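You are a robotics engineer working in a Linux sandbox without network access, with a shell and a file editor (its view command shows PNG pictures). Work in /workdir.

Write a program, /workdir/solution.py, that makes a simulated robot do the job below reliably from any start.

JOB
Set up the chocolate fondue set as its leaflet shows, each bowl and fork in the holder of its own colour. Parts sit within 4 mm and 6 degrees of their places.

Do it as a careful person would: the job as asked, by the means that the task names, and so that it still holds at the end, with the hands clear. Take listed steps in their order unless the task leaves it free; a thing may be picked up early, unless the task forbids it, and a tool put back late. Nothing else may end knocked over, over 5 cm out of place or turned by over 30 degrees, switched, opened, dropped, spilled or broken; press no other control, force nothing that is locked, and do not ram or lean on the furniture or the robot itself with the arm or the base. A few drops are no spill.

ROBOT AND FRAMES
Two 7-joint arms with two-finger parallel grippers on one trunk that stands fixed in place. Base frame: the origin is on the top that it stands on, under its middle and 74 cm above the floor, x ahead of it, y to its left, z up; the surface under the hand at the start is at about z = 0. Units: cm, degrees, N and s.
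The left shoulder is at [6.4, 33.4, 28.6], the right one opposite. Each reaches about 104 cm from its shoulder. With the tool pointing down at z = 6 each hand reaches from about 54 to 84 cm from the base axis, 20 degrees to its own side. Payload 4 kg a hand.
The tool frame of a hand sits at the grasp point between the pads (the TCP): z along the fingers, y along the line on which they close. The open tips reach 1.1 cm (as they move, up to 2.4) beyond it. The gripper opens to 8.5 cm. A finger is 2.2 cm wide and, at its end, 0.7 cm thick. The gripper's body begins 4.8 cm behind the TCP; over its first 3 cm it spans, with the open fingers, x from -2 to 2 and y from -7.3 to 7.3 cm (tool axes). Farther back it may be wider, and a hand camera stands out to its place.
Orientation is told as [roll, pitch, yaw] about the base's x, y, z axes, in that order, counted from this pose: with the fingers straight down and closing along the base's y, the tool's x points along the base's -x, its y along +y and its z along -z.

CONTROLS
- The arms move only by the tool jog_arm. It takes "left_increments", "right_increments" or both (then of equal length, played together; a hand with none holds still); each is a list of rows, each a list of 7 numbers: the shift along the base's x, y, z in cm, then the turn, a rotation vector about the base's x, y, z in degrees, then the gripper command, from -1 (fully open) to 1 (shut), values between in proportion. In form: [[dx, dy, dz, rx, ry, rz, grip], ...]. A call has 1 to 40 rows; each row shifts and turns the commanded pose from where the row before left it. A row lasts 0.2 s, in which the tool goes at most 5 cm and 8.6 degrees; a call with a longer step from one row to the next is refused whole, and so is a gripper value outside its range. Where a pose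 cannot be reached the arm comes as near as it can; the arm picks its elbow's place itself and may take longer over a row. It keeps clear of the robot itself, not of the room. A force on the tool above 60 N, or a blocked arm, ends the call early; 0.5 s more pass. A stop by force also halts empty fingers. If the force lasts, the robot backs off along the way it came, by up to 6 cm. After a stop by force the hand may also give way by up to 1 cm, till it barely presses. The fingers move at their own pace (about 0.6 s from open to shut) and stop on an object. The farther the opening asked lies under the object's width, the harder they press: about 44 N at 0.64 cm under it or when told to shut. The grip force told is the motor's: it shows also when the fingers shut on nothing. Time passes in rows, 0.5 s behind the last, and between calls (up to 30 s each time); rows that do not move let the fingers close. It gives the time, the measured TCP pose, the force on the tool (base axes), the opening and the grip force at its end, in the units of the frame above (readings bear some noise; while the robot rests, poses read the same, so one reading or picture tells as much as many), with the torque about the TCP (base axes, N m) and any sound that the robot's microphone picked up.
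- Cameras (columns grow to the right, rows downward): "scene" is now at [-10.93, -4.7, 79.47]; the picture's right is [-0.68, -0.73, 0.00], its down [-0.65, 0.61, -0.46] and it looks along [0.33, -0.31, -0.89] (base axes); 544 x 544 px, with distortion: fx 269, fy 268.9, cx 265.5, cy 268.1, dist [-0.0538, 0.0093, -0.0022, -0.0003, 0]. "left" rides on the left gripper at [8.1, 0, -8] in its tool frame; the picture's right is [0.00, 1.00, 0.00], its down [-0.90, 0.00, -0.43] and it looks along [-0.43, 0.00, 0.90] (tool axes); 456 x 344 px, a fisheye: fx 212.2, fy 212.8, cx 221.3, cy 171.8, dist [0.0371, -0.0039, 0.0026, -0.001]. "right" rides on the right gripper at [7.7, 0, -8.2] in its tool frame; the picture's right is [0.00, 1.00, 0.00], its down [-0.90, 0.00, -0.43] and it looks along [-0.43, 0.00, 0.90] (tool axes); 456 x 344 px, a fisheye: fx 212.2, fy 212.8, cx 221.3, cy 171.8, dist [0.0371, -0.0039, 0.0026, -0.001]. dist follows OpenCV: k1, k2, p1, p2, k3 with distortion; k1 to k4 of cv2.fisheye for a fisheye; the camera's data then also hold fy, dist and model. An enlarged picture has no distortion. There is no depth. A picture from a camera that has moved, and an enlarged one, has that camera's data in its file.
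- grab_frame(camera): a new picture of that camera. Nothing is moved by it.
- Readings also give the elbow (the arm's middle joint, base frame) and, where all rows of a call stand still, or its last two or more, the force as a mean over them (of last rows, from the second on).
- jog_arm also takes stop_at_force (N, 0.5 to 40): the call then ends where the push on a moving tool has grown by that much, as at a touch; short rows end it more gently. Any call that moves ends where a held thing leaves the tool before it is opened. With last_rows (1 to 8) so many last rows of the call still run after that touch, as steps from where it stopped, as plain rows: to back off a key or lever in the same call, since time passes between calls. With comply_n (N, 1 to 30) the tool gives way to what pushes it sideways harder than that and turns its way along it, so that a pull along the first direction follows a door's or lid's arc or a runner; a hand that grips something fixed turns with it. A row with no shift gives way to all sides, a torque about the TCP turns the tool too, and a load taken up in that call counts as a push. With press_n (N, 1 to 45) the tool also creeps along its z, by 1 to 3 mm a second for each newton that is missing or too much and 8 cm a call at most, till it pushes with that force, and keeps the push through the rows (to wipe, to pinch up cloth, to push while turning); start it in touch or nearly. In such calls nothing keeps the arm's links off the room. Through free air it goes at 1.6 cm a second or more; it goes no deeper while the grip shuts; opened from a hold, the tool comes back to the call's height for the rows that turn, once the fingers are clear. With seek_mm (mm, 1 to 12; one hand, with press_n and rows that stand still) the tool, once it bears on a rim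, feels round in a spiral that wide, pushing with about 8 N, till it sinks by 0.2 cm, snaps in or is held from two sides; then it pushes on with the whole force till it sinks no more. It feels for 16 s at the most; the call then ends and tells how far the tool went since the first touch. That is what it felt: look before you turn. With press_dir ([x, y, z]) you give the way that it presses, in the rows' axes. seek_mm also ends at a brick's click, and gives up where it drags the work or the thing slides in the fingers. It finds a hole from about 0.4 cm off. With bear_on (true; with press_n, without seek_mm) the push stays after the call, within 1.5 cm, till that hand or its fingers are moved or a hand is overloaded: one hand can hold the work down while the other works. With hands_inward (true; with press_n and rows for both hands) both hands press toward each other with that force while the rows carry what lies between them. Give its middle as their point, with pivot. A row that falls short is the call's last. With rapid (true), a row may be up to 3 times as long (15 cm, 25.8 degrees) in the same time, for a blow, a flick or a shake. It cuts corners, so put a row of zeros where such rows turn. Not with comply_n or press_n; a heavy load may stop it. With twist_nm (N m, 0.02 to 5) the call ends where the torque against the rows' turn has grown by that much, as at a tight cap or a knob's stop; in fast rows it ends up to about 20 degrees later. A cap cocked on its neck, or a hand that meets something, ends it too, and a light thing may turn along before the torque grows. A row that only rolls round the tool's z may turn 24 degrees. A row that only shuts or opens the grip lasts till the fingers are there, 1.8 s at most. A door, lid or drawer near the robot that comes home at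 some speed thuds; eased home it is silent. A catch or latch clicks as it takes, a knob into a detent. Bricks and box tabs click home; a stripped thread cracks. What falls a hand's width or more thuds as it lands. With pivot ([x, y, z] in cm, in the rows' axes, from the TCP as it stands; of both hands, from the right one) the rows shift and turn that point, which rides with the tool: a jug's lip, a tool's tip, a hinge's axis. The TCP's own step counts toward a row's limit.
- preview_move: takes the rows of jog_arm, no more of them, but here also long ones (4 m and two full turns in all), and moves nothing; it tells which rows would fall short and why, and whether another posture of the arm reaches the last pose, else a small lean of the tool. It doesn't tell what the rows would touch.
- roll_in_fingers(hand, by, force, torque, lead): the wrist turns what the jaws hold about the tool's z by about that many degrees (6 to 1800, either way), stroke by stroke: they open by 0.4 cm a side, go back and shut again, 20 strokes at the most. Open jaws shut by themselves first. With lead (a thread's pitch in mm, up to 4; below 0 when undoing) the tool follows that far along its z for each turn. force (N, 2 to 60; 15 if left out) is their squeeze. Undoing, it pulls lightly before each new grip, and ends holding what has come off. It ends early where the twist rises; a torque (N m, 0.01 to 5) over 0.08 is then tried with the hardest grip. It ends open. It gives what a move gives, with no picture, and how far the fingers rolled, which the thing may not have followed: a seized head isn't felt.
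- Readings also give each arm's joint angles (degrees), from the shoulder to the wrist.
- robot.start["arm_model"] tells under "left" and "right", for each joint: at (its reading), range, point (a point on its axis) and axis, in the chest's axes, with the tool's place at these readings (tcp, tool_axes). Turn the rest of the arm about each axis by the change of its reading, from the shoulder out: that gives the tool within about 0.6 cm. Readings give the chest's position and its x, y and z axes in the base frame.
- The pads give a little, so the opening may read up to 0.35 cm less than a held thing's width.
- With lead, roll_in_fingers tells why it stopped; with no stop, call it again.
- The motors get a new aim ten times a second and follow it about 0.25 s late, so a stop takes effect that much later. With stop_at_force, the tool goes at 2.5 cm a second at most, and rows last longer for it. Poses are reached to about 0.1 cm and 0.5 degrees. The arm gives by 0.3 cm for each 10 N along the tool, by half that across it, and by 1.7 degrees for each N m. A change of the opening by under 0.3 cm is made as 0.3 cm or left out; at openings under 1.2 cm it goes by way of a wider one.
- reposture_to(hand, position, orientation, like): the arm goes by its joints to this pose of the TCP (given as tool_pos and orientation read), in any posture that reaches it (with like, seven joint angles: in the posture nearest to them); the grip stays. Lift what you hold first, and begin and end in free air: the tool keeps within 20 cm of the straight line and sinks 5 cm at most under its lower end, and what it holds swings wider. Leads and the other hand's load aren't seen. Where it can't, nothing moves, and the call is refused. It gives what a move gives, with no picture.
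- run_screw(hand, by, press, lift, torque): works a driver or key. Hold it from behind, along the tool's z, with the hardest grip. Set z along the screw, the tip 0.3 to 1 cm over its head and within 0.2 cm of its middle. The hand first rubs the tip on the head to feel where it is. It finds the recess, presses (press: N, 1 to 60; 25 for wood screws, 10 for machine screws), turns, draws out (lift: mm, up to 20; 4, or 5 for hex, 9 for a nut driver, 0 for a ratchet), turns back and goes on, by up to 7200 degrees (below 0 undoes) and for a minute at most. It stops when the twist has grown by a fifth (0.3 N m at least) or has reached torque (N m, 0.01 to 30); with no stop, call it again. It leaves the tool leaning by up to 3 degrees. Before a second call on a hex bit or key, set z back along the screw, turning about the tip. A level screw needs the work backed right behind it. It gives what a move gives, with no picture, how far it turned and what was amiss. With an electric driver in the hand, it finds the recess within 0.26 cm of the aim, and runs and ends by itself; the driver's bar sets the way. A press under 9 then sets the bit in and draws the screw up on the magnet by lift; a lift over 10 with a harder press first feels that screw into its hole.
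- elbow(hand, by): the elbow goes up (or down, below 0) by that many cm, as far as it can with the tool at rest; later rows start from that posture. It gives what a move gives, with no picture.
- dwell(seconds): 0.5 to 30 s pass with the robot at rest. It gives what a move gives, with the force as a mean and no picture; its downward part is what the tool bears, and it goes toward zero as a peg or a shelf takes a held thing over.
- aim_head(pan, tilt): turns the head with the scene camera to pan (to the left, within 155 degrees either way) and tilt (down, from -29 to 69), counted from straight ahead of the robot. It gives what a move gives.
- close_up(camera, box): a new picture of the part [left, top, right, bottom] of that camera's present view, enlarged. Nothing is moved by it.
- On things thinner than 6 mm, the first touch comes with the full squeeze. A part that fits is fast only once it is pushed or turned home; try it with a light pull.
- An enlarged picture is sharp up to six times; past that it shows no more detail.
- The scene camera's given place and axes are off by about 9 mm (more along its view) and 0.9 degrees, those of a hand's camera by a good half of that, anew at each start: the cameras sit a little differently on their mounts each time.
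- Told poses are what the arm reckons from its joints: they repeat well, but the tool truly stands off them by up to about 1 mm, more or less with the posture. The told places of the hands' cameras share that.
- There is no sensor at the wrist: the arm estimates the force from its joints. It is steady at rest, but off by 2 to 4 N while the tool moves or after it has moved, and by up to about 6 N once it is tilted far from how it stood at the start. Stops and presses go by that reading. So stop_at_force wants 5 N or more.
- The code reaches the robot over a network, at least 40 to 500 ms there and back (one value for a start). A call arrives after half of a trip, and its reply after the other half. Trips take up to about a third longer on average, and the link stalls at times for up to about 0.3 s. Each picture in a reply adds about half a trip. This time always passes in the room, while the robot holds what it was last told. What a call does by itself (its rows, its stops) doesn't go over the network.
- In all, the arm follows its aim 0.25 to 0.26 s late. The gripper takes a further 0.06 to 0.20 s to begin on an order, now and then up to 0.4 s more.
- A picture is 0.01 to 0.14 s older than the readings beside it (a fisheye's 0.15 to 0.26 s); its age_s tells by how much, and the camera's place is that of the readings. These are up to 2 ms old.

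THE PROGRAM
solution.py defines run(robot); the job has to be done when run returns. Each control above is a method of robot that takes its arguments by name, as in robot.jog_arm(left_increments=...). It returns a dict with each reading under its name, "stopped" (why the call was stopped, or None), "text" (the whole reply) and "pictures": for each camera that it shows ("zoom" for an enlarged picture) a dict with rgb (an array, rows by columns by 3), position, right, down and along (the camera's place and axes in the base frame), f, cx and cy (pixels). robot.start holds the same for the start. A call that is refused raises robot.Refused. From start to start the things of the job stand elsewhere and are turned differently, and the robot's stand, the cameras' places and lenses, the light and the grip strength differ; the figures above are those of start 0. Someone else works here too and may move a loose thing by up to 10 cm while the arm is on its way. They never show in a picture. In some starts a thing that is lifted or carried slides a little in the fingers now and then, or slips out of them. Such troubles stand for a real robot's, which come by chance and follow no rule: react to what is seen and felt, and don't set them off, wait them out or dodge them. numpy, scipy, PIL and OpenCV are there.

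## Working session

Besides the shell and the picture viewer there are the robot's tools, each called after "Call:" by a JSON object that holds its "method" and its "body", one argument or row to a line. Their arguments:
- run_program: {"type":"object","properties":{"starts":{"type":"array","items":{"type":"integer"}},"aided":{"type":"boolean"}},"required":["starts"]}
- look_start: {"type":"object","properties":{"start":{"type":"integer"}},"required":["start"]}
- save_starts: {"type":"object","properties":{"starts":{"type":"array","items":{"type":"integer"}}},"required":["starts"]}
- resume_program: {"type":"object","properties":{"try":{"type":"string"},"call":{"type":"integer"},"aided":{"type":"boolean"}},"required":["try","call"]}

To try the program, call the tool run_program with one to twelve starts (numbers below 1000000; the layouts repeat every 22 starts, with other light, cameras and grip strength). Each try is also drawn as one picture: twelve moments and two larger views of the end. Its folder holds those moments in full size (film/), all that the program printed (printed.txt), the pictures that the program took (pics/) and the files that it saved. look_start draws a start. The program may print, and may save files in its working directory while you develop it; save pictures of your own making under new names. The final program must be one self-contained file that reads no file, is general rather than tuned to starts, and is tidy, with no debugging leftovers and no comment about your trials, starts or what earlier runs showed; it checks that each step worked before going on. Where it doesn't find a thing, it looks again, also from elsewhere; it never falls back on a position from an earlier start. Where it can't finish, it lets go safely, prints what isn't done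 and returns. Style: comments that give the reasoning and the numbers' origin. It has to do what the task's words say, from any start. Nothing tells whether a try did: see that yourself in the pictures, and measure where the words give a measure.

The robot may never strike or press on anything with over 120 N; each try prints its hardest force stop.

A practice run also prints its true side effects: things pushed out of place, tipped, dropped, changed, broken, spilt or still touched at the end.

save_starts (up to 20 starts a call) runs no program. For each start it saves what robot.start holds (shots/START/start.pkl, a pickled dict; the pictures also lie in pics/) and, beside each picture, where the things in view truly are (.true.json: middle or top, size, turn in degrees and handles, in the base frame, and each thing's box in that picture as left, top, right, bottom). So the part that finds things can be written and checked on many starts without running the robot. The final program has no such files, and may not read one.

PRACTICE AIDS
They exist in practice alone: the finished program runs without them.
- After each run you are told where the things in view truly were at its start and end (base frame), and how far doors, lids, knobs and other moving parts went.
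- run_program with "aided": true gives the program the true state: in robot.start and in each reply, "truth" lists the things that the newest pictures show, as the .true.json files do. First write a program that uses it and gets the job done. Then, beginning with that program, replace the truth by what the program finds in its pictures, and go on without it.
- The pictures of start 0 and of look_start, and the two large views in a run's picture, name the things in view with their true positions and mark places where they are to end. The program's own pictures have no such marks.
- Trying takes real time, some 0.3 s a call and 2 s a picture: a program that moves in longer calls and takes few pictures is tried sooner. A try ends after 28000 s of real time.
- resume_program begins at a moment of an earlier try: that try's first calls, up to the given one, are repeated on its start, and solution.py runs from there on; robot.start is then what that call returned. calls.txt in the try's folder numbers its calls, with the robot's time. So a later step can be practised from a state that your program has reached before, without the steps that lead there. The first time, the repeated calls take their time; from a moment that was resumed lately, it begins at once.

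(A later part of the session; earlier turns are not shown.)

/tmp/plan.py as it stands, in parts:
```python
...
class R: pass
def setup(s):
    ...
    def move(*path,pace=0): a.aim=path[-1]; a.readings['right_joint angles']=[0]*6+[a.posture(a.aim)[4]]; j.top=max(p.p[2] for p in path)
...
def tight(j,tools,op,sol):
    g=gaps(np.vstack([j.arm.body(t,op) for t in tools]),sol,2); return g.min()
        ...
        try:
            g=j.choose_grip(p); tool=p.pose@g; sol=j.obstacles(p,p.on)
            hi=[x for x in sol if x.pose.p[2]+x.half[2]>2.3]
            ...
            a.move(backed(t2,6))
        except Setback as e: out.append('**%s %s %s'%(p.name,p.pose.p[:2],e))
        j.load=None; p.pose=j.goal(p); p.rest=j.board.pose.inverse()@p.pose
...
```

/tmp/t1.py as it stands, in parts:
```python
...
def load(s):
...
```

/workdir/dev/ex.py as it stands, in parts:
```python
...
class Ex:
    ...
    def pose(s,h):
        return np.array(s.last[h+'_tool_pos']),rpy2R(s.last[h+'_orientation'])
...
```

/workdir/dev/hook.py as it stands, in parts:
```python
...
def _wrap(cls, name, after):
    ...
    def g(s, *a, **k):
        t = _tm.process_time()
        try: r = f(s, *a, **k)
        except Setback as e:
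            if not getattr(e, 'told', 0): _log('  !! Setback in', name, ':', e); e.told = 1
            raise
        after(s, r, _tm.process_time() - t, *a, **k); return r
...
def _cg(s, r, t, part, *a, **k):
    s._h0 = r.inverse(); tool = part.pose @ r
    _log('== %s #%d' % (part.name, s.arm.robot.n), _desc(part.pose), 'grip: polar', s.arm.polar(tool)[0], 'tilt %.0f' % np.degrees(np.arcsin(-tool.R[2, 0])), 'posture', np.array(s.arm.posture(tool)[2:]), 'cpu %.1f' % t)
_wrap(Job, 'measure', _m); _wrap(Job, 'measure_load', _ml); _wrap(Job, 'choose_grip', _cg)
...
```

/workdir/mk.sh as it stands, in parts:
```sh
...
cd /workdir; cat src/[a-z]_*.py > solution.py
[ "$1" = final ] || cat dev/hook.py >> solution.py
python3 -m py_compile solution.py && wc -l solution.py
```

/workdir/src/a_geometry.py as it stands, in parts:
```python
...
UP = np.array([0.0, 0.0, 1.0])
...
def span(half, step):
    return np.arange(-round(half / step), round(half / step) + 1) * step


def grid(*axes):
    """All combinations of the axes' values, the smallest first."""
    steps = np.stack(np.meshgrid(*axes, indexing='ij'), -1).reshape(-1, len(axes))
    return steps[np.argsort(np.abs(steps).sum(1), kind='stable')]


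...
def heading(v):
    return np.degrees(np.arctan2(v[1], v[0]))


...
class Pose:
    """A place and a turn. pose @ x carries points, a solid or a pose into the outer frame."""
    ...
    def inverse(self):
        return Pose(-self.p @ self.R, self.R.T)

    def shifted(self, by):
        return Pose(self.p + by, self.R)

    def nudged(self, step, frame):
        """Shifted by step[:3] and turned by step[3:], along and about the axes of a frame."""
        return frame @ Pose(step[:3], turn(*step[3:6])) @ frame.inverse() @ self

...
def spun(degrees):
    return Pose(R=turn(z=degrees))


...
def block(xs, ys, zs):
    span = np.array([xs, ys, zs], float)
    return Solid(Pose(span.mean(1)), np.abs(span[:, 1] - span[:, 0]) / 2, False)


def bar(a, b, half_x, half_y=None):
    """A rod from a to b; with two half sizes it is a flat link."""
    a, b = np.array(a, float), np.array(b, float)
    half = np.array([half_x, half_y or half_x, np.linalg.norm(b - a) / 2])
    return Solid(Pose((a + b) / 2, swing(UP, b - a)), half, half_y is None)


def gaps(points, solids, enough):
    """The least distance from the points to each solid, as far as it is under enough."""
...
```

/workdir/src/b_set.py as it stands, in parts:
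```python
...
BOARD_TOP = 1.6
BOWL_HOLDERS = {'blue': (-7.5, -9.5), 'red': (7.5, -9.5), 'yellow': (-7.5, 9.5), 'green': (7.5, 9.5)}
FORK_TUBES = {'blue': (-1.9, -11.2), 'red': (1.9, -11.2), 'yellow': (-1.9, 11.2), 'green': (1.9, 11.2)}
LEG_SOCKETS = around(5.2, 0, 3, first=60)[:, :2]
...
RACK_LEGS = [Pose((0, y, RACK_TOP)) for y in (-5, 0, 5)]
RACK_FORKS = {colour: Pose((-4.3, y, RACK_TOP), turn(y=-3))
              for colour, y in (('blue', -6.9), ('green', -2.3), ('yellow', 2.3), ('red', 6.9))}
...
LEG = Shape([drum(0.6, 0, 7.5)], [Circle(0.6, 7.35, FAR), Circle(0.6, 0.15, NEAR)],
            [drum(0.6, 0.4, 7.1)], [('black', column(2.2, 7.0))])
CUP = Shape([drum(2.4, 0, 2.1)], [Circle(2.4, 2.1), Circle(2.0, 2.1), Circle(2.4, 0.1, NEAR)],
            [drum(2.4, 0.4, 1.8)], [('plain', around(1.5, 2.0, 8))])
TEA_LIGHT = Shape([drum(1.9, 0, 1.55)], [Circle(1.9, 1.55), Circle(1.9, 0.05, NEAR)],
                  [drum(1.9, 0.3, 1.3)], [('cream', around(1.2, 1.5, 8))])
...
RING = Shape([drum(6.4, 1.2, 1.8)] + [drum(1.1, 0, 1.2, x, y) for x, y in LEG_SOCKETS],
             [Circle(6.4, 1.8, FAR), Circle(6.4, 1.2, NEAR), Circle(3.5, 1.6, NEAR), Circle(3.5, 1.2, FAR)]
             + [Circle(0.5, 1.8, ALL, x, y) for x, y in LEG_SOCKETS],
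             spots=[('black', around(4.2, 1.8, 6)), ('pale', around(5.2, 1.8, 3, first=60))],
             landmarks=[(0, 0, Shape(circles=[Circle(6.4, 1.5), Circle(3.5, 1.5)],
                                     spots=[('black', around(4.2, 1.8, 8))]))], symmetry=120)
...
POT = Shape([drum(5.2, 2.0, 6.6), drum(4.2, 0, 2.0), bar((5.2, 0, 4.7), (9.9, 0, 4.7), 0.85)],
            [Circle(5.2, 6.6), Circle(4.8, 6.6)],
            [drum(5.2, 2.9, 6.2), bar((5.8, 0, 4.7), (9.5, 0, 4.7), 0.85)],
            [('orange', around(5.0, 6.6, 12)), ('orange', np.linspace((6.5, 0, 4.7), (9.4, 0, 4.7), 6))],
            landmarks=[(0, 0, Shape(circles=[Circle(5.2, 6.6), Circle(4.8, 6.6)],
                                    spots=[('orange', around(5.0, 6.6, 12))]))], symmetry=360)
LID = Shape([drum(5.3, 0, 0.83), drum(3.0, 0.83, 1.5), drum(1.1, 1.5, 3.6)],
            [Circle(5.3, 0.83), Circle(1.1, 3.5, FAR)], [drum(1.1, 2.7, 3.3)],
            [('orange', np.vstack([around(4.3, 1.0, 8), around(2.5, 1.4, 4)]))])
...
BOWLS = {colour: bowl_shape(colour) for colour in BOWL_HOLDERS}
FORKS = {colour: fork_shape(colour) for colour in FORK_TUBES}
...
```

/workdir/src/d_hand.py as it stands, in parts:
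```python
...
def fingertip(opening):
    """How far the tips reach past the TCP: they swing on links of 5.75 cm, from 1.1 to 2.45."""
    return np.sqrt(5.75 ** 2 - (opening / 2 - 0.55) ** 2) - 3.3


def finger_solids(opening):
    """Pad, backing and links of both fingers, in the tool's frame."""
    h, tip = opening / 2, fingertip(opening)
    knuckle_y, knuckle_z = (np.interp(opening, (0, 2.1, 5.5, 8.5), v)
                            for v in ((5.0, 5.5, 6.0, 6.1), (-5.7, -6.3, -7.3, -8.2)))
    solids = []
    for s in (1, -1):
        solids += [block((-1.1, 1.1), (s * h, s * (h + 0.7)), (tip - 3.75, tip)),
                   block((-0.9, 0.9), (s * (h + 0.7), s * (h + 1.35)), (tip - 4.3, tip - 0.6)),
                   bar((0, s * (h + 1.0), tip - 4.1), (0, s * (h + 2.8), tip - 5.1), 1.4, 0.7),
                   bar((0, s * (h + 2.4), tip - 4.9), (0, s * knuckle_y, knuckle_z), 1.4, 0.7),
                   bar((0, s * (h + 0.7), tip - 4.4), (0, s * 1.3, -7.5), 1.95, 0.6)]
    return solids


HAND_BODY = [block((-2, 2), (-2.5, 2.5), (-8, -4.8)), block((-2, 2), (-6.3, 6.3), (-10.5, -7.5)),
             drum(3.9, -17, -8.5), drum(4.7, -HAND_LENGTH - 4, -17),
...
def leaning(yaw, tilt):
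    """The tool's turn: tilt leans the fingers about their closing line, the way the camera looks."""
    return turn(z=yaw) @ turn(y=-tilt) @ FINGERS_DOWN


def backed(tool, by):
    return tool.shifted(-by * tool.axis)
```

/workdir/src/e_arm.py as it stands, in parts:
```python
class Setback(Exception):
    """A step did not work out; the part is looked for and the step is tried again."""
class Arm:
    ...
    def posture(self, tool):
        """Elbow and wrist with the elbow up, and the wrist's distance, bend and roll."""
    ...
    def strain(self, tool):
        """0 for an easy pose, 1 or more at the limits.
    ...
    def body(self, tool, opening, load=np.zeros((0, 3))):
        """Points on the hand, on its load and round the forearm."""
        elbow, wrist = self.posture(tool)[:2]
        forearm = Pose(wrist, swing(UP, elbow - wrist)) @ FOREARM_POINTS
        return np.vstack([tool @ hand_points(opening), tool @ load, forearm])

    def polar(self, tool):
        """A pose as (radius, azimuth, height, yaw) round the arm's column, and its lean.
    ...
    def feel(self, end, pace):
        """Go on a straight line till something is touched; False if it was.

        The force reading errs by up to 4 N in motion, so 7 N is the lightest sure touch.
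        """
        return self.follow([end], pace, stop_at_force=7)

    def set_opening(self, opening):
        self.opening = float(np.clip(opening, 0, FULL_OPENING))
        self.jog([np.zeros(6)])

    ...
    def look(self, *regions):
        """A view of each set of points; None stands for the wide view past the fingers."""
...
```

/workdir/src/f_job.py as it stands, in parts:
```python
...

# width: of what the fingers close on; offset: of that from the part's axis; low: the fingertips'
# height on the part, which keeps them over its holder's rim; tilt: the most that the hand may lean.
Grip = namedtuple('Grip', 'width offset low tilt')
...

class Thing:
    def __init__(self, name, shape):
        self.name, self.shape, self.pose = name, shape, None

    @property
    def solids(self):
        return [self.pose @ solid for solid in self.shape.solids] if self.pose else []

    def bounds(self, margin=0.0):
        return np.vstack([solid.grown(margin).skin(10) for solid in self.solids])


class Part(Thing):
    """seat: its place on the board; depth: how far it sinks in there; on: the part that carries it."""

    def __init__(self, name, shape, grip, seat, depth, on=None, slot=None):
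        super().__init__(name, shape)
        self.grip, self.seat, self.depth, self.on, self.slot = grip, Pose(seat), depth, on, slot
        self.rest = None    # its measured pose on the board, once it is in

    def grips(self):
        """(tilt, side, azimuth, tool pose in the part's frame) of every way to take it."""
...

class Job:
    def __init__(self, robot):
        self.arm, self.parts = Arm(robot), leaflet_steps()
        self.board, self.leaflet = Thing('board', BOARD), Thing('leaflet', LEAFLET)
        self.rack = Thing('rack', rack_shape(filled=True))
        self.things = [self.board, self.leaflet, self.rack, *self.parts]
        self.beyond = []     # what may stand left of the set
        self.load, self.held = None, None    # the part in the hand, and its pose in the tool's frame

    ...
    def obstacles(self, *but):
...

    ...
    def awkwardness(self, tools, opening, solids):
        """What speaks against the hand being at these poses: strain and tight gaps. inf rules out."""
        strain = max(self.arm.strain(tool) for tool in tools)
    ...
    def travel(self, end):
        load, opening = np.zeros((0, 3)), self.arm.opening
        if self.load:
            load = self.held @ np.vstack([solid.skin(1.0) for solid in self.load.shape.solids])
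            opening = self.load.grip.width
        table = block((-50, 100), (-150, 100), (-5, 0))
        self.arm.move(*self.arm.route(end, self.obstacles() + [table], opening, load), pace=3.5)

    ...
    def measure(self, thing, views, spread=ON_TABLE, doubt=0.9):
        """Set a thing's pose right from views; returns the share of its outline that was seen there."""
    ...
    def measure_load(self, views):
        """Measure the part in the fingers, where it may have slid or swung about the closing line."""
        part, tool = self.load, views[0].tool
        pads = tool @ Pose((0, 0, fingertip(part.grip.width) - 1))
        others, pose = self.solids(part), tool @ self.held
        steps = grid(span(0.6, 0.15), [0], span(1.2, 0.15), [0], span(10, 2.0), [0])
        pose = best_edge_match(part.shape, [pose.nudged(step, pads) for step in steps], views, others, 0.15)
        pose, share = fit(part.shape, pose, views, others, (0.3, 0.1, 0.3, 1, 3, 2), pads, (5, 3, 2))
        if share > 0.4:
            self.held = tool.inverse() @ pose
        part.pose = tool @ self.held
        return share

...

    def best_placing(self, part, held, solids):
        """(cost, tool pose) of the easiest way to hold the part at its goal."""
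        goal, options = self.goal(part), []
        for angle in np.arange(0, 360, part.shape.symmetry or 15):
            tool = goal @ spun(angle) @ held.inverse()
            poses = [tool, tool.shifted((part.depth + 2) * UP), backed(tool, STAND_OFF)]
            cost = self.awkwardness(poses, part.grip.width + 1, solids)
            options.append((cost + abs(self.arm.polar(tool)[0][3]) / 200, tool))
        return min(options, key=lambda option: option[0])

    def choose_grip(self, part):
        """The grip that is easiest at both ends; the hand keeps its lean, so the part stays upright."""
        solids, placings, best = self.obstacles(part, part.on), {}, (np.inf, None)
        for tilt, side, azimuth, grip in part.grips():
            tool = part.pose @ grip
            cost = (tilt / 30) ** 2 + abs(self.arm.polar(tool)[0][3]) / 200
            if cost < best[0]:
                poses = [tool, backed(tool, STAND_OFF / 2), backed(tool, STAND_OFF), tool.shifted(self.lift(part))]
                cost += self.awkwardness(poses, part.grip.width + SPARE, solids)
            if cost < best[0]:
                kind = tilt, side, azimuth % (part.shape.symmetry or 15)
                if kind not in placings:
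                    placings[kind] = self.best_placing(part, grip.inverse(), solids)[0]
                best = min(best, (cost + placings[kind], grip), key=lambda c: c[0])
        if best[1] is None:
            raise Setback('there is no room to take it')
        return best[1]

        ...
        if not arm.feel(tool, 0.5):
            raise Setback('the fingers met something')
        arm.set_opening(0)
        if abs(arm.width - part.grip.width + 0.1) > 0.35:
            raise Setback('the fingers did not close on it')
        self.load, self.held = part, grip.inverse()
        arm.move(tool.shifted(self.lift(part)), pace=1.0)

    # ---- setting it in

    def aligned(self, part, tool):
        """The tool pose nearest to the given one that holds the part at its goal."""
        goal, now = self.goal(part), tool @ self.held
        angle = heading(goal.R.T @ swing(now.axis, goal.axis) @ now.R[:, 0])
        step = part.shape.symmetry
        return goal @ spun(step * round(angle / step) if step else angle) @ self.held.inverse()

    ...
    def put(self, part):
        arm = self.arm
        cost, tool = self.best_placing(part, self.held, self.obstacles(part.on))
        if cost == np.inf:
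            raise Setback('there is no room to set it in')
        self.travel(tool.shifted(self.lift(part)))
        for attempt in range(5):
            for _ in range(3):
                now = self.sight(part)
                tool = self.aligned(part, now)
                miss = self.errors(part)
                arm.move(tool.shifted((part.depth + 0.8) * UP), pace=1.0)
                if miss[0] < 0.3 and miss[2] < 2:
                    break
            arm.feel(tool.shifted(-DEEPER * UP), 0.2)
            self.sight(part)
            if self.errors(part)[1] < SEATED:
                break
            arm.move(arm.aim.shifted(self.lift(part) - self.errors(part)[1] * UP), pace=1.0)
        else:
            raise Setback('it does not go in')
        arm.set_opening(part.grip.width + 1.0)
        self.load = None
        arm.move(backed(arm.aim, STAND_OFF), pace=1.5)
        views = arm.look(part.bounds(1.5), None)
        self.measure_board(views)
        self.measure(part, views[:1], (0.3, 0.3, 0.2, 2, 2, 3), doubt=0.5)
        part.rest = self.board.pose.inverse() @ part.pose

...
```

```bash
cd /workdir; python3 - <<'E'
s=open('src/d_hand.py').read()
s=s.replace('''                   bar((0, s * (h + 0.7), tip - 4.4), (0, s * 1.3, -7.5), 1.95, 0.6)]''','''                   bar((0, s * knuckle_y, knuckle_z), (0, s * 3.1, -8.4), 1.4, 0.7),
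                   bar((0, s * (h + 0.7), tip - 4.4), (0, s * 1.3, -7.5), 1.95, 0.6)]''')
s=s.replace("block((-2, 2), (-6.3, 6.3), (-10.5, -7.5)),","block((-2, 2), (-4, 4), (-9.5, -7)),")
open('src/d_hand.py','w').write(s)
E
cat > /tmp/plan2.py <<'E'
import sys;sys.path.insert(0,'/tmp')
from plan import *
for s in map(int,sys.argv[2:]):
    j=setup(s); a=j.arm
    for p in j.parts:
        if p.name==sys.argv[1]: break
        p.pose=j.goal(p) ; p.rest=p.seat
    own=[(t.name,x) for t in j.things if t is not p for x in t.solids if x.pose.p[2]+x.half[2]>2.3]+[('fixed%d'%i,x) for i,x in enumerate(a.fixed)]
    goal=j.goal(p); out='%2d r%.0f '%(s,a.polar(goal)[0][0])
    for nm,G in (('low',Grip(5.4,0,1.0,50)),('high',Grip(5.4,0,1.9,50)),('wall',Grip(0.55,2.42,1.5,50))):
      p.grip=G; R=[]
      for tilt,side,az,g in p.grips():
       for da in (0,5,10):
        for dt in (0,5):
          tool=goal@spun(da)@g.nudged([0,0,0,0,dt,0],g@Pose((0,0,1.8))); po=a.posture(tool)
          if po[2]<25.3 or po[2]>32: continue
          gp=gaps(np.vstack([a.body(t,p.grip.width+1) for t in (tool,tool.shifted(2.6*UP))]),[x for _,x in own],2)
          R.append((gp.min(),tilt-dt,own[gp.argmin()][0][:6],po[4]))
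      R.sort(key=lambda r:-r[0])
      out+='| %s '%nm+' '.join('%.1f t%d %s'%[r for r in R if (abs(r[3])>140)==f][0][:3] for f in (False,True))
    print(out,flush=True)
E
python3 /tmp/plan2.py "yellow bowl" 0 1 2 3 5 6 7 8 9 10 12 13 14 16 17 18 19
```

```text
 0 r10 | low -0.1 t35 blue f -0.1 t-35 pot ri| high -0.1 t35 blue f -0.0 t-35 blue f| wall 0.8 t30 board 0.7 t-30 fixed1
 1 r12 | low 0.0 t30 board 0.3 t-55 fixed0| high 0.2 t30 board 0.3 t-55 fixed0| wall 1.7 t25 board 1.4 t-25 board
 2 r18 | low 0.2 t15 pot ri 0.8 t-15 pot ri| high 1.1 t15 pot ri 1.0 t-15 pot ri| wall 2.0 t50 board 2.0 t-55 board
 3 r13 | low -0.1 t50 pot ri 0.4 t-55 leafle| high 0.0 t50 pot ri 0.7 t-55 pot ri| wall 2.0 t50 board 2.0 t-50 board
 5 r16 | low 0.1 t25 board 0.5 t-30 board| high 0.3 t20 pot ri 0.5 t-35 board| wall 2.0 t15 board 2.0 t-15 board
 6 r12 | low 0.0 t30 board 0.1 t-50 board| high 0.2 t30 board 0.3 t-50 green | wall 2.0 t40 board 2.0 t-50 board
 7 r12 | low -0.0 t35 board -0.1 t-35 pot ri| high -0.0 t35 pot ri 0.3 t-30 pot ri| wall 1.3 t30 board 1.0 t-30 fixed1
 8 r16 | low 0.1 t25 board 0.1 t-25 pot ri| high 0.3 t20 pot ri 0.5 t-30 board| wall 2.0 t15 board 2.0 t-15 board
 9 r14 | low 0.0 t30 board 0.1 t-25 pot ri| high 0.1 t30 blue f 0.2 t-25 board| wall 1.4 t20 pot ri 1.4 t-20 pot ri
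10 r12 | low 0.5 t50 board 0.5 t-50 board| high 0.5 t50 board 0.5 t-50 board| wall 2.0 t40 board 2.0 t-50 board
12 r12 | low 0.0 t30 board 0.0 t-30 board| high 0.1 t30 pot ri 0.1 t-35 pot ri| wall 1.4 t25 board 1.1 t-25 fixed1
13 r12 | low 0.0 t30 board 0.0 t-30 board| high 0.1 t30 pot ri 0.1 t-35 pot ri| wall 1.4 t25 board 1.2 t-25 fixed1
14 r11 | low -0.0 t35 board -0.1 t-35 pot ri| high -0.0 t35 pot ri 0.0 t-30 board| wall 0.9 t30 board 0.5 t-30 pot ri
16 r12 | low 0.0 t30 board 0.0 t-30 board| high 0.2 t30 board 0.2 t-30 board| wall 1.7 t25 board 1.5 t-25 board
17 r15 | low 0.0 t20 pot ri 0.4 t-55 pot ri| high 0.1 t20 pot ri 0.7 t-55 pot ri| wall 2.0 t50 board 2.0 t-45 board
18 r16 | low 0.1 t25 board 0.1 t-25 pot ri| high 0.3 t20 pot ri 0.3 t-20 pot ri| wall 1.8 t15 pot ri 1.7 t-15 blue f
19 r14 | low 0.1 t25 board 0.4 t-35 blue f| high 0.4 t35 board 0.5 t-40 board| wall 2.0 t20 board 2.0 t-20 board
```

```bash
cd /workdir; python3 - <<'E'
s=open('src/f_job.py').read()
old=s[s.index("# width: of what the fingers close on"):s.index("class Thing:")]
new='''# A way to hold a part: outer and inner radius of the wall between the fingers (inner 0: across the
# whole part), the heights of the fingertips and of the wall's top, and the most the hand may lean.
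Hold = namedtuple('Hold', 'outer inner low top tilt')
Grip = namedtuple('Grip', 'tool width tilt azimuth kind')    # tool: its pose in the part's frame
SPARE = 1.8        # the fingers come in this much wider than the part
STAND_OFF = 6.0    # from this far above, the camera sees the part past the fingers


'''
s=s.replace(old,new)
old=s[s.index("    def __init__(self, name, shape, grip, seat"):s.index("class Job:")]
new='''    def __init__(self, name, shape, holds, seat, depth, on=None, slot=None):
        super().__init__(name, shape)
        self.holds, self.seat, self.depth, self.on, self.slot = holds, Pose(seat), depth, on, slot
        self.rest = None    # its measured pose on the board, once it is in

    @property
    def lift(self):
        """Straight up, far enough to leave a socket or tube."""
        return (self.depth + 2.0) * UP

    def grips(self):
        for hold in self.holds:
            for tilt, side in grid(span(hold.tilt, 5), (1, -1) if hold.inner else (0,)):
                # The piece of a leaning pad that is below the top reaches this far each way from the
                # pad's lowest corner; the part is centred on it.
                lean, bite, sign = np.radians(abs(tilt)), hold.top - hold.low, np.sign(tilt) or 1
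                ahead, behind = min(2.2 * np.cos(lean), bite / (np.tan(lean) + 1e-9)), bite * np.tan(lean)
                width = 2 * hold.outer
                if hold.inner:    # the flat inner pad spans a chord of the wall
                    width = hold.outer - np.sqrt(hold.inner ** 2 - (ahead + behind) ** 2 / 4)
                corner = np.array([sign * (ahead - behind) / -2, side * (hold.outer - width / 2), hold.low])
                R = leaning(0, tilt)
                tool = Pose(corner * (-1, 1, 1) * (-1, 1, 1) - R @ (1.1 * sign, 0, fingertip(width)), R)
                for azimuth in range(0, 360, 10):
                    turned = spun(azimuth) @ tool
                    if self.shape is not POT or abs(heading(turned.p)) > 50:    # clear of the handle
                        yield Grip(turned, round(width, 1), tilt, azimuth, (hold, tilt, side))


def leaflet_steps():
    """The parts in the leaflet's order. The fingertips stay 0.25 cm or more above each holder's rim."""
    cup = Part('burner cup', CUP, [Hold(2.4, 0, 0.75, 2.1, 45)], (0, 0, BOARD_TOP), 0.5)
    light = Part('tea light', TEA_LIGHT, [Hold(1.9, 0, 0.8, 1.55, 40)], (0, 0, BOARD_TOP + 1.5), 0.6, cup)
    legs = [Part(f'leg {i + 1}', LEG, [Hold(0.6, 0, 5.0, 7.5, 45)], (*LEG_SOCKETS[i], BOARD_TOP), 1.8,
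                 slot=RACK_LEGS[i]) for i in range(3)]
    ring = Part('pot ring', RING, [Hold(6.4, 3.5, 0.35, 1.8, 25)], (0, 0, 7.9), 1.2)
    # Beside the column and the ring there is room only for a hand that holds the bowl by its wall.
    bowls = [Part(f'{colour} bowl', BOWLS[colour], [Hold(2.7, 0, 1.1, 3.2, 45), Hold(2.7, 2.4, 1.5, 3.2, 40)],
                  (*place, BOARD_TOP), 0.6) for colour, place in BOWL_HOLDERS.items()]
    pot = Part('pot', POT, [Hold(5.2, 4.8, 4.0, 6.6, 30)], (0, 0, 9.1), 0.6, ring)
    lid = Part('lid', LID, [Hold(1.1, 0, 2.2, 3.6, 30)], (0, 0, 15.2), 0.5, pot)
    forks = [Part(f'{colour} fork', FORKS[colour], [Hold(0.6, 0, 12.7, 15.5, 45)], (*place, BOARD_TOP), 6.0,
                  slot=RACK_FORKS[colour]) for colour, place in FORK_TUBES.items()]
    return [cup, light, *legs, ring, *bowls, pot, lid, *forks]


'''
new=new.replace("corner = np.array([sign * (ahead - behind) / -2, side","corner = np.array([sign * (behind - ahead) / 2, side").replace("corner * (-1, 1, 1) * (-1, 1, 1) - R","corner - R")
s=s.replace(old,new)
s=s.replace("self.load, self.held = None, None    # the part in the hand, and its pose in the tool's frame","self.load = self.grip = self.held = None    # the part in the hand, how it was taken, how it sits now")
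s=s.replace("            opening = self.load.grip.width\n","            opening = self.grip.width\n")
s=s.replace("fingertip(part.grip.width) - 1","fingertip(self.grip.width) - 1")
old=s[s.index("    def best_placing("):s.index("    # ---- setting it in")]
new='''    def ease_of(self, part, tool, opening, solids):
        """The awkwardness of going straight down to a pose and up again."""
        heights = np.linspace(0, max(STAND_OFF, part.lift[2]), 4)
        cost = self.awkwardness([tool.shifted(height * UP) for height in heights], opening, solids)
        return cost + abs(self.arm.polar(tool)[0][3]) / 200

    def best_placing(self, part, held, width, solids):
        """(cost, tool pose) of the easiest way to hold the part at its goal."""
        tools = [self.goal(part) @ spun(angle) @ held.inverse() for angle in range(0, 360, part.shape.symmetry or 10)]
        return min(((self.ease_of(part, tool, width + 1, solids), tool) for tool in tools), key=lambda c: c[0])

    def choose_grip(self, part):
        """The grip that is easiest at both ends; the hand keeps its lean, so the part stays upright."""
        solids, placings, best = self.obstacles(part, part.on), {}, (np.inf, None)
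        for grip in part.grips():
            cost = (grip.tilt / 25) ** 2 + part.holds.index(grip.kind[0])
            kind = grip.kind, grip.azimuth % (part.shape.symmetry or 10)
            if cost + placings.get(kind, 0) < best[0]:
                cost += self.ease_of(part, part.pose @ grip.tool, grip.width + SPARE, solids)
                if cost < best[0] and kind not in placings:
                    placings[kind] = self.best_placing(part, grip.tool.inverse(), grip.width, solids)[0]
                best = min(best, (cost + placings.get(kind, 0), grip), key=lambda c: c[0])
        if best[1] is None:
            raise Setback('there is no room to take it')
        return best[1]

    def take(self, part):
        arm, grip = self.arm, self.choose_grip(part)
        arm.opening = grip.width + SPARE
        self.travel((part.pose @ grip.tool).shifted(STAND_OFF * UP))
        views = arm.look(part.bounds(1.5))
        spread = (1, 1, 0.1, 1.5, 1.5, 5) if part.slot else (1, 1, 0.1, 0.1, 0.1, 5)
        if self.measure(part, views, spread) <= 0.4:
            raise Setback('it is not where it was')
        tool = part.pose @ grip.tool
        arm.move(tool.shifted(4 * UP))
        if not arm.feel(tool, 0.5):
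            raise Setback('the fingers met something')
        views += arm.look(part.bounds(1.0))
        self.measure(part, views, spread, doubt=0.2)
        arm.set_opening(0)
        if abs(arm.width - grip.width + 0.1) > 0.4:
            raise Setback('the fingers did not close on it')
        self.load, self.grip, self.held = part, grip, views[-1].tool.inverse() @ part.pose
        self.held.p[1] = grip.tool.inverse().p[1]    # closing centres it
        arm.move(tool.shifted(part.lift), pace=1.0)

'''
s=s.replace(old,new)
s=s.replace("self.best_placing(part, self.held, self.obstacles(part.on))","self.best_placing(part, self.held, self.grip.width, self.obstacles(part.on))")
s=s.replace("self.lift(part)","part.lift").replace("part.grip.width + 1.0","self.grip.width + 1.0").replace("arm.move(backed(arm.aim, STAND_OFF), pace=1.5)","arm.move(arm.aim.shifted(STAND_OFF * UP), pace=1.5)")
open('src/f_job.py','w').write(s)
s=open('src/d_hand.py').read()
s=s[:s.index("def backed(")]
open('src/d_hand.py','w').write(s)
s=open('dev/hook.py').read()
s=s.replace("s._h0 = r.inverse(); tool = part.pose @ r","s._h0 = r.tool.inverse(); tool = part.pose @ r.tool").replace("'tilt %.0f' % np.degrees(np.arcsin(-tool.R[2, 0]))","'tilt', r.tilt, 'w', r.width")
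open('dev/hook.py','w').write(s)
s=open('/tmp/plan.py').read()
old=s[s.index("            g=j.choose_grip(p)"):s.index("        except Setback")]
new='''            st='grip'; g=j.choose_grip(p); tool=p.pose@g.tool; sol=j.obstacles(p,p.on)
            hi=[x for x in sol if x.pose.p[2]+x.half[2]>2.3]; up=lambda t,h:t.shifted(h*UP)
            st='to'; a.opening=g.width+SPARE; j.travel(up(tool,6)); g1=tight(j,[tool,up(tool,3),up(tool,6)],a.opening,hi); s1=a.strain(tool)
            a.move(tool.shifted(p.lift)); j.load,j.grip,j.held=p,g,g.tool.inverse()
            st='carry'; c,t2=j.best_placing(p,j.held,g.width,j.obstacles(p.on)); j.travel(t2.shifted(p.lift)); g2=tight(j,[t2,up(t2,3),up(t2,6)],g.width+1,hi)
            if min(g1,g2)<0.7 or max(s1,a.strain(t2))>0.5 or abs(g.tilt)>25: out.append('%s%s t%.0f g%.1f/%.1f s%.1f/%.1f'%(p.name,'(wall)'*bool(g.kind[0].inner),g.tilt,g1,g2,s1,a.strain(t2)))
            a.move(up(t2,6)); a.opening=g.width+1
'''
s=s.replace(old,new).replace("(p.name,p.pose.p[:2],e)","(p.name+' '+st,p.pose.p[:2],e)")
open('/tmp/plan.py','w').write(s)
E
cat > /tmp/g.py <<'E'
import sys;sys.path.insert(0,'/workdir/dev')
from lib import *
for p in leaflet_steps()[1:7:5]:
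  for g in p.grips():
    if g.azimuth==0 and g.tilt in(0,30,-30) and g.kind[2]>=0:
        t=fingertip(g.width); print(p.name,g.tilt,g.width,(g.tool@np.array([[1.1,0,t],[-1.1,0,t],[1.1,0,t-2],[-1.1,0,t-2]])).ravel())
E
python3 /tmp/g.py; (timeout 570 python3 /tmp/plan.py 0 1 2 3 4 5 6 7 8 9 > /tmp/o1 & timeout 570 python3 /tmp/plan.py 10 11 12 13 14 15 16 17 18 19 > /tmp/o2; wait; cat /tmp/o1 /tmp/o2)
```

```text
tea light 0 3.8 [-1.1  0.   0.8  1.1  0.   0.8 -1.1  0.   2.8  1.1  0.   2.8]
tea light -30 3.8 [-1.47  0.    1.9   0.43  0.    0.8  -0.47  0.    3.63  1.43  0.    2.53]
tea light 30 3.8 [-0.43  0.    0.8   1.47  0.    1.9  -1.43  0.    2.53  0.47  0.    3.63]
blue bowl 0 5.4 [-1.1  0.   1.1  1.1  0.   1.1 -1.1  0.   3.1  1.1  0.   3.1]
blue bowl -30 5.4 [-1.56  0.    2.2   0.35  0.    1.1  -0.56  0.    3.93  1.35  0.    2.83]
blue bowl 30 5.4 [-0.35  0.    1.1   1.56  0.    2.2  -1.35  0.    2.83  0.56  0.    3.93]
blue bowl 0 0.6 [-1.1   2.42  1.5   1.1   2.42  1.5  -1.1   2.42  3.5   1.1   2.42  3.5 ]
blue bowl -30 0.8 [-1.44  2.31  2.6   0.46  2.31  1.5  -0.44  2.31  4.33  1.46  2.31  3.23]
blue bowl 30 0.8 [-0.46  2.31  1.5   1.44  2.31  2.6  -1.46  2.31  3.23  0.44  2.31  4.33]
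0 11s burner cup t30 g2.0/0.5 s0.0/0.0; **blue bowl to [  1.6 -14.4] there is no free way; yellow bowl(wall) t30 g2.0/0.7 s0.0/0.7
1 9s burner cup t35 g1.3/0.5 s0.0/0.0; yellow bowl(wall) t30 g1.7/1.0 s0.0/0.2
2 10s red bowl t35 g2.0/1.7 s0.2/0.0; **blue fork carry [ 15.3 -32.9] there is no free way; green fork t30 g2.0/1.4 s0.1/0.0
3 9s burner cup t35 g2.0/0.5 s0.0/0.0; yellow bowl(wall) t25 g1.4/0.6 s0.0/0.8; **blue fork carry [ 15.3 -32.9] there is no free way; green fork t30 g2.0/1.4 s0.1/0.0
4 10s burner cup t15 g2.0/0.7 s0.0/0.3; blue bowl(wall) t25 g1.5/1.7 s0.8/0.2
5 8s burner cup t15 g2.0/0.7 s0.0/0.3; green bowl(wall) t40 g1.3/2.0 s0.2/0.0
6 9s burner cup t20 g1.5/0.7 s0.3/0.0; yellow bowl(wall) t30 g1.4/1.0 s0.0/0.4
7 9s burner cup t15 g1.4/0.7 s0.0/0.0; yellow bowl(wall) t35 g1.7/0.9 s0.0/0.4
8 9s burner cup t20 g2.0/0.7 s0.0/0.0; blue bowl(wall) t30 g2.0/1.3 s0.0/0.0
9 10s burner cup t35 g1.1/0.5 s0.0/0.0
10 10s burner cup t15 g2.0/0.7 s0.0/0.0; yellow bowl(wall) t30 g2.0/1.0 s0.0/0.4
11 9s burner cup t10 g2.0/0.7 s0.0/0.0; blue bowl(wall) t35 g1.7/1.1 s0.0/0.5; red bowl t35 g2.0/1.6 s0.0/0.0
12 11s burner cup t15 g2.0/0.7 s0.0/0.0; **blue bowl to [  4.2 -16. ] there is no free way; yellow bowl(wall) t30 g1.5/1.0 s0.0/0.4
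13 10s burner cup t15 g1.4/0.7 s0.3/0.0; **blue bowl to [  6.9 -17.5] there is no free way; yellow bowl(wall) t30 g2.0/1.0 s0.0/0.4
14 10s burner cup t30 g2.0/0.5 s0.1/0.0; **red bowl to [ -2.5 -19.3] there is no free way; yellow bowl(wall) t35 g2.0/0.6 s0.0/0.5
15 10s 
16 8s burner cup t35 g2.0/0.5 s0.3/0.0; yellow bowl(wall) t30 g2.0/1.3 s0.0/0.2
17 9s burner cup t35 g2.0/0.5 s0.0/0.0; **blue bowl to [  2.5 -21.6] there is no free way; yellow bowl(wall) t25 g2.0/0.6 s0.0/0.4; **blue fork carry [ 15.36 -31.01] there is no free way
18 8s burner cup t15 g2.0/0.7 s0.0/0.3; blue bowl(wall) t30 g0.9/1.3 s0.1/0.0
19 10s burner cup t20 g2.0/0.7 s0.0/0.0; red bowl(wall) t40 g1.2/1.7 s0.3/0.0
```

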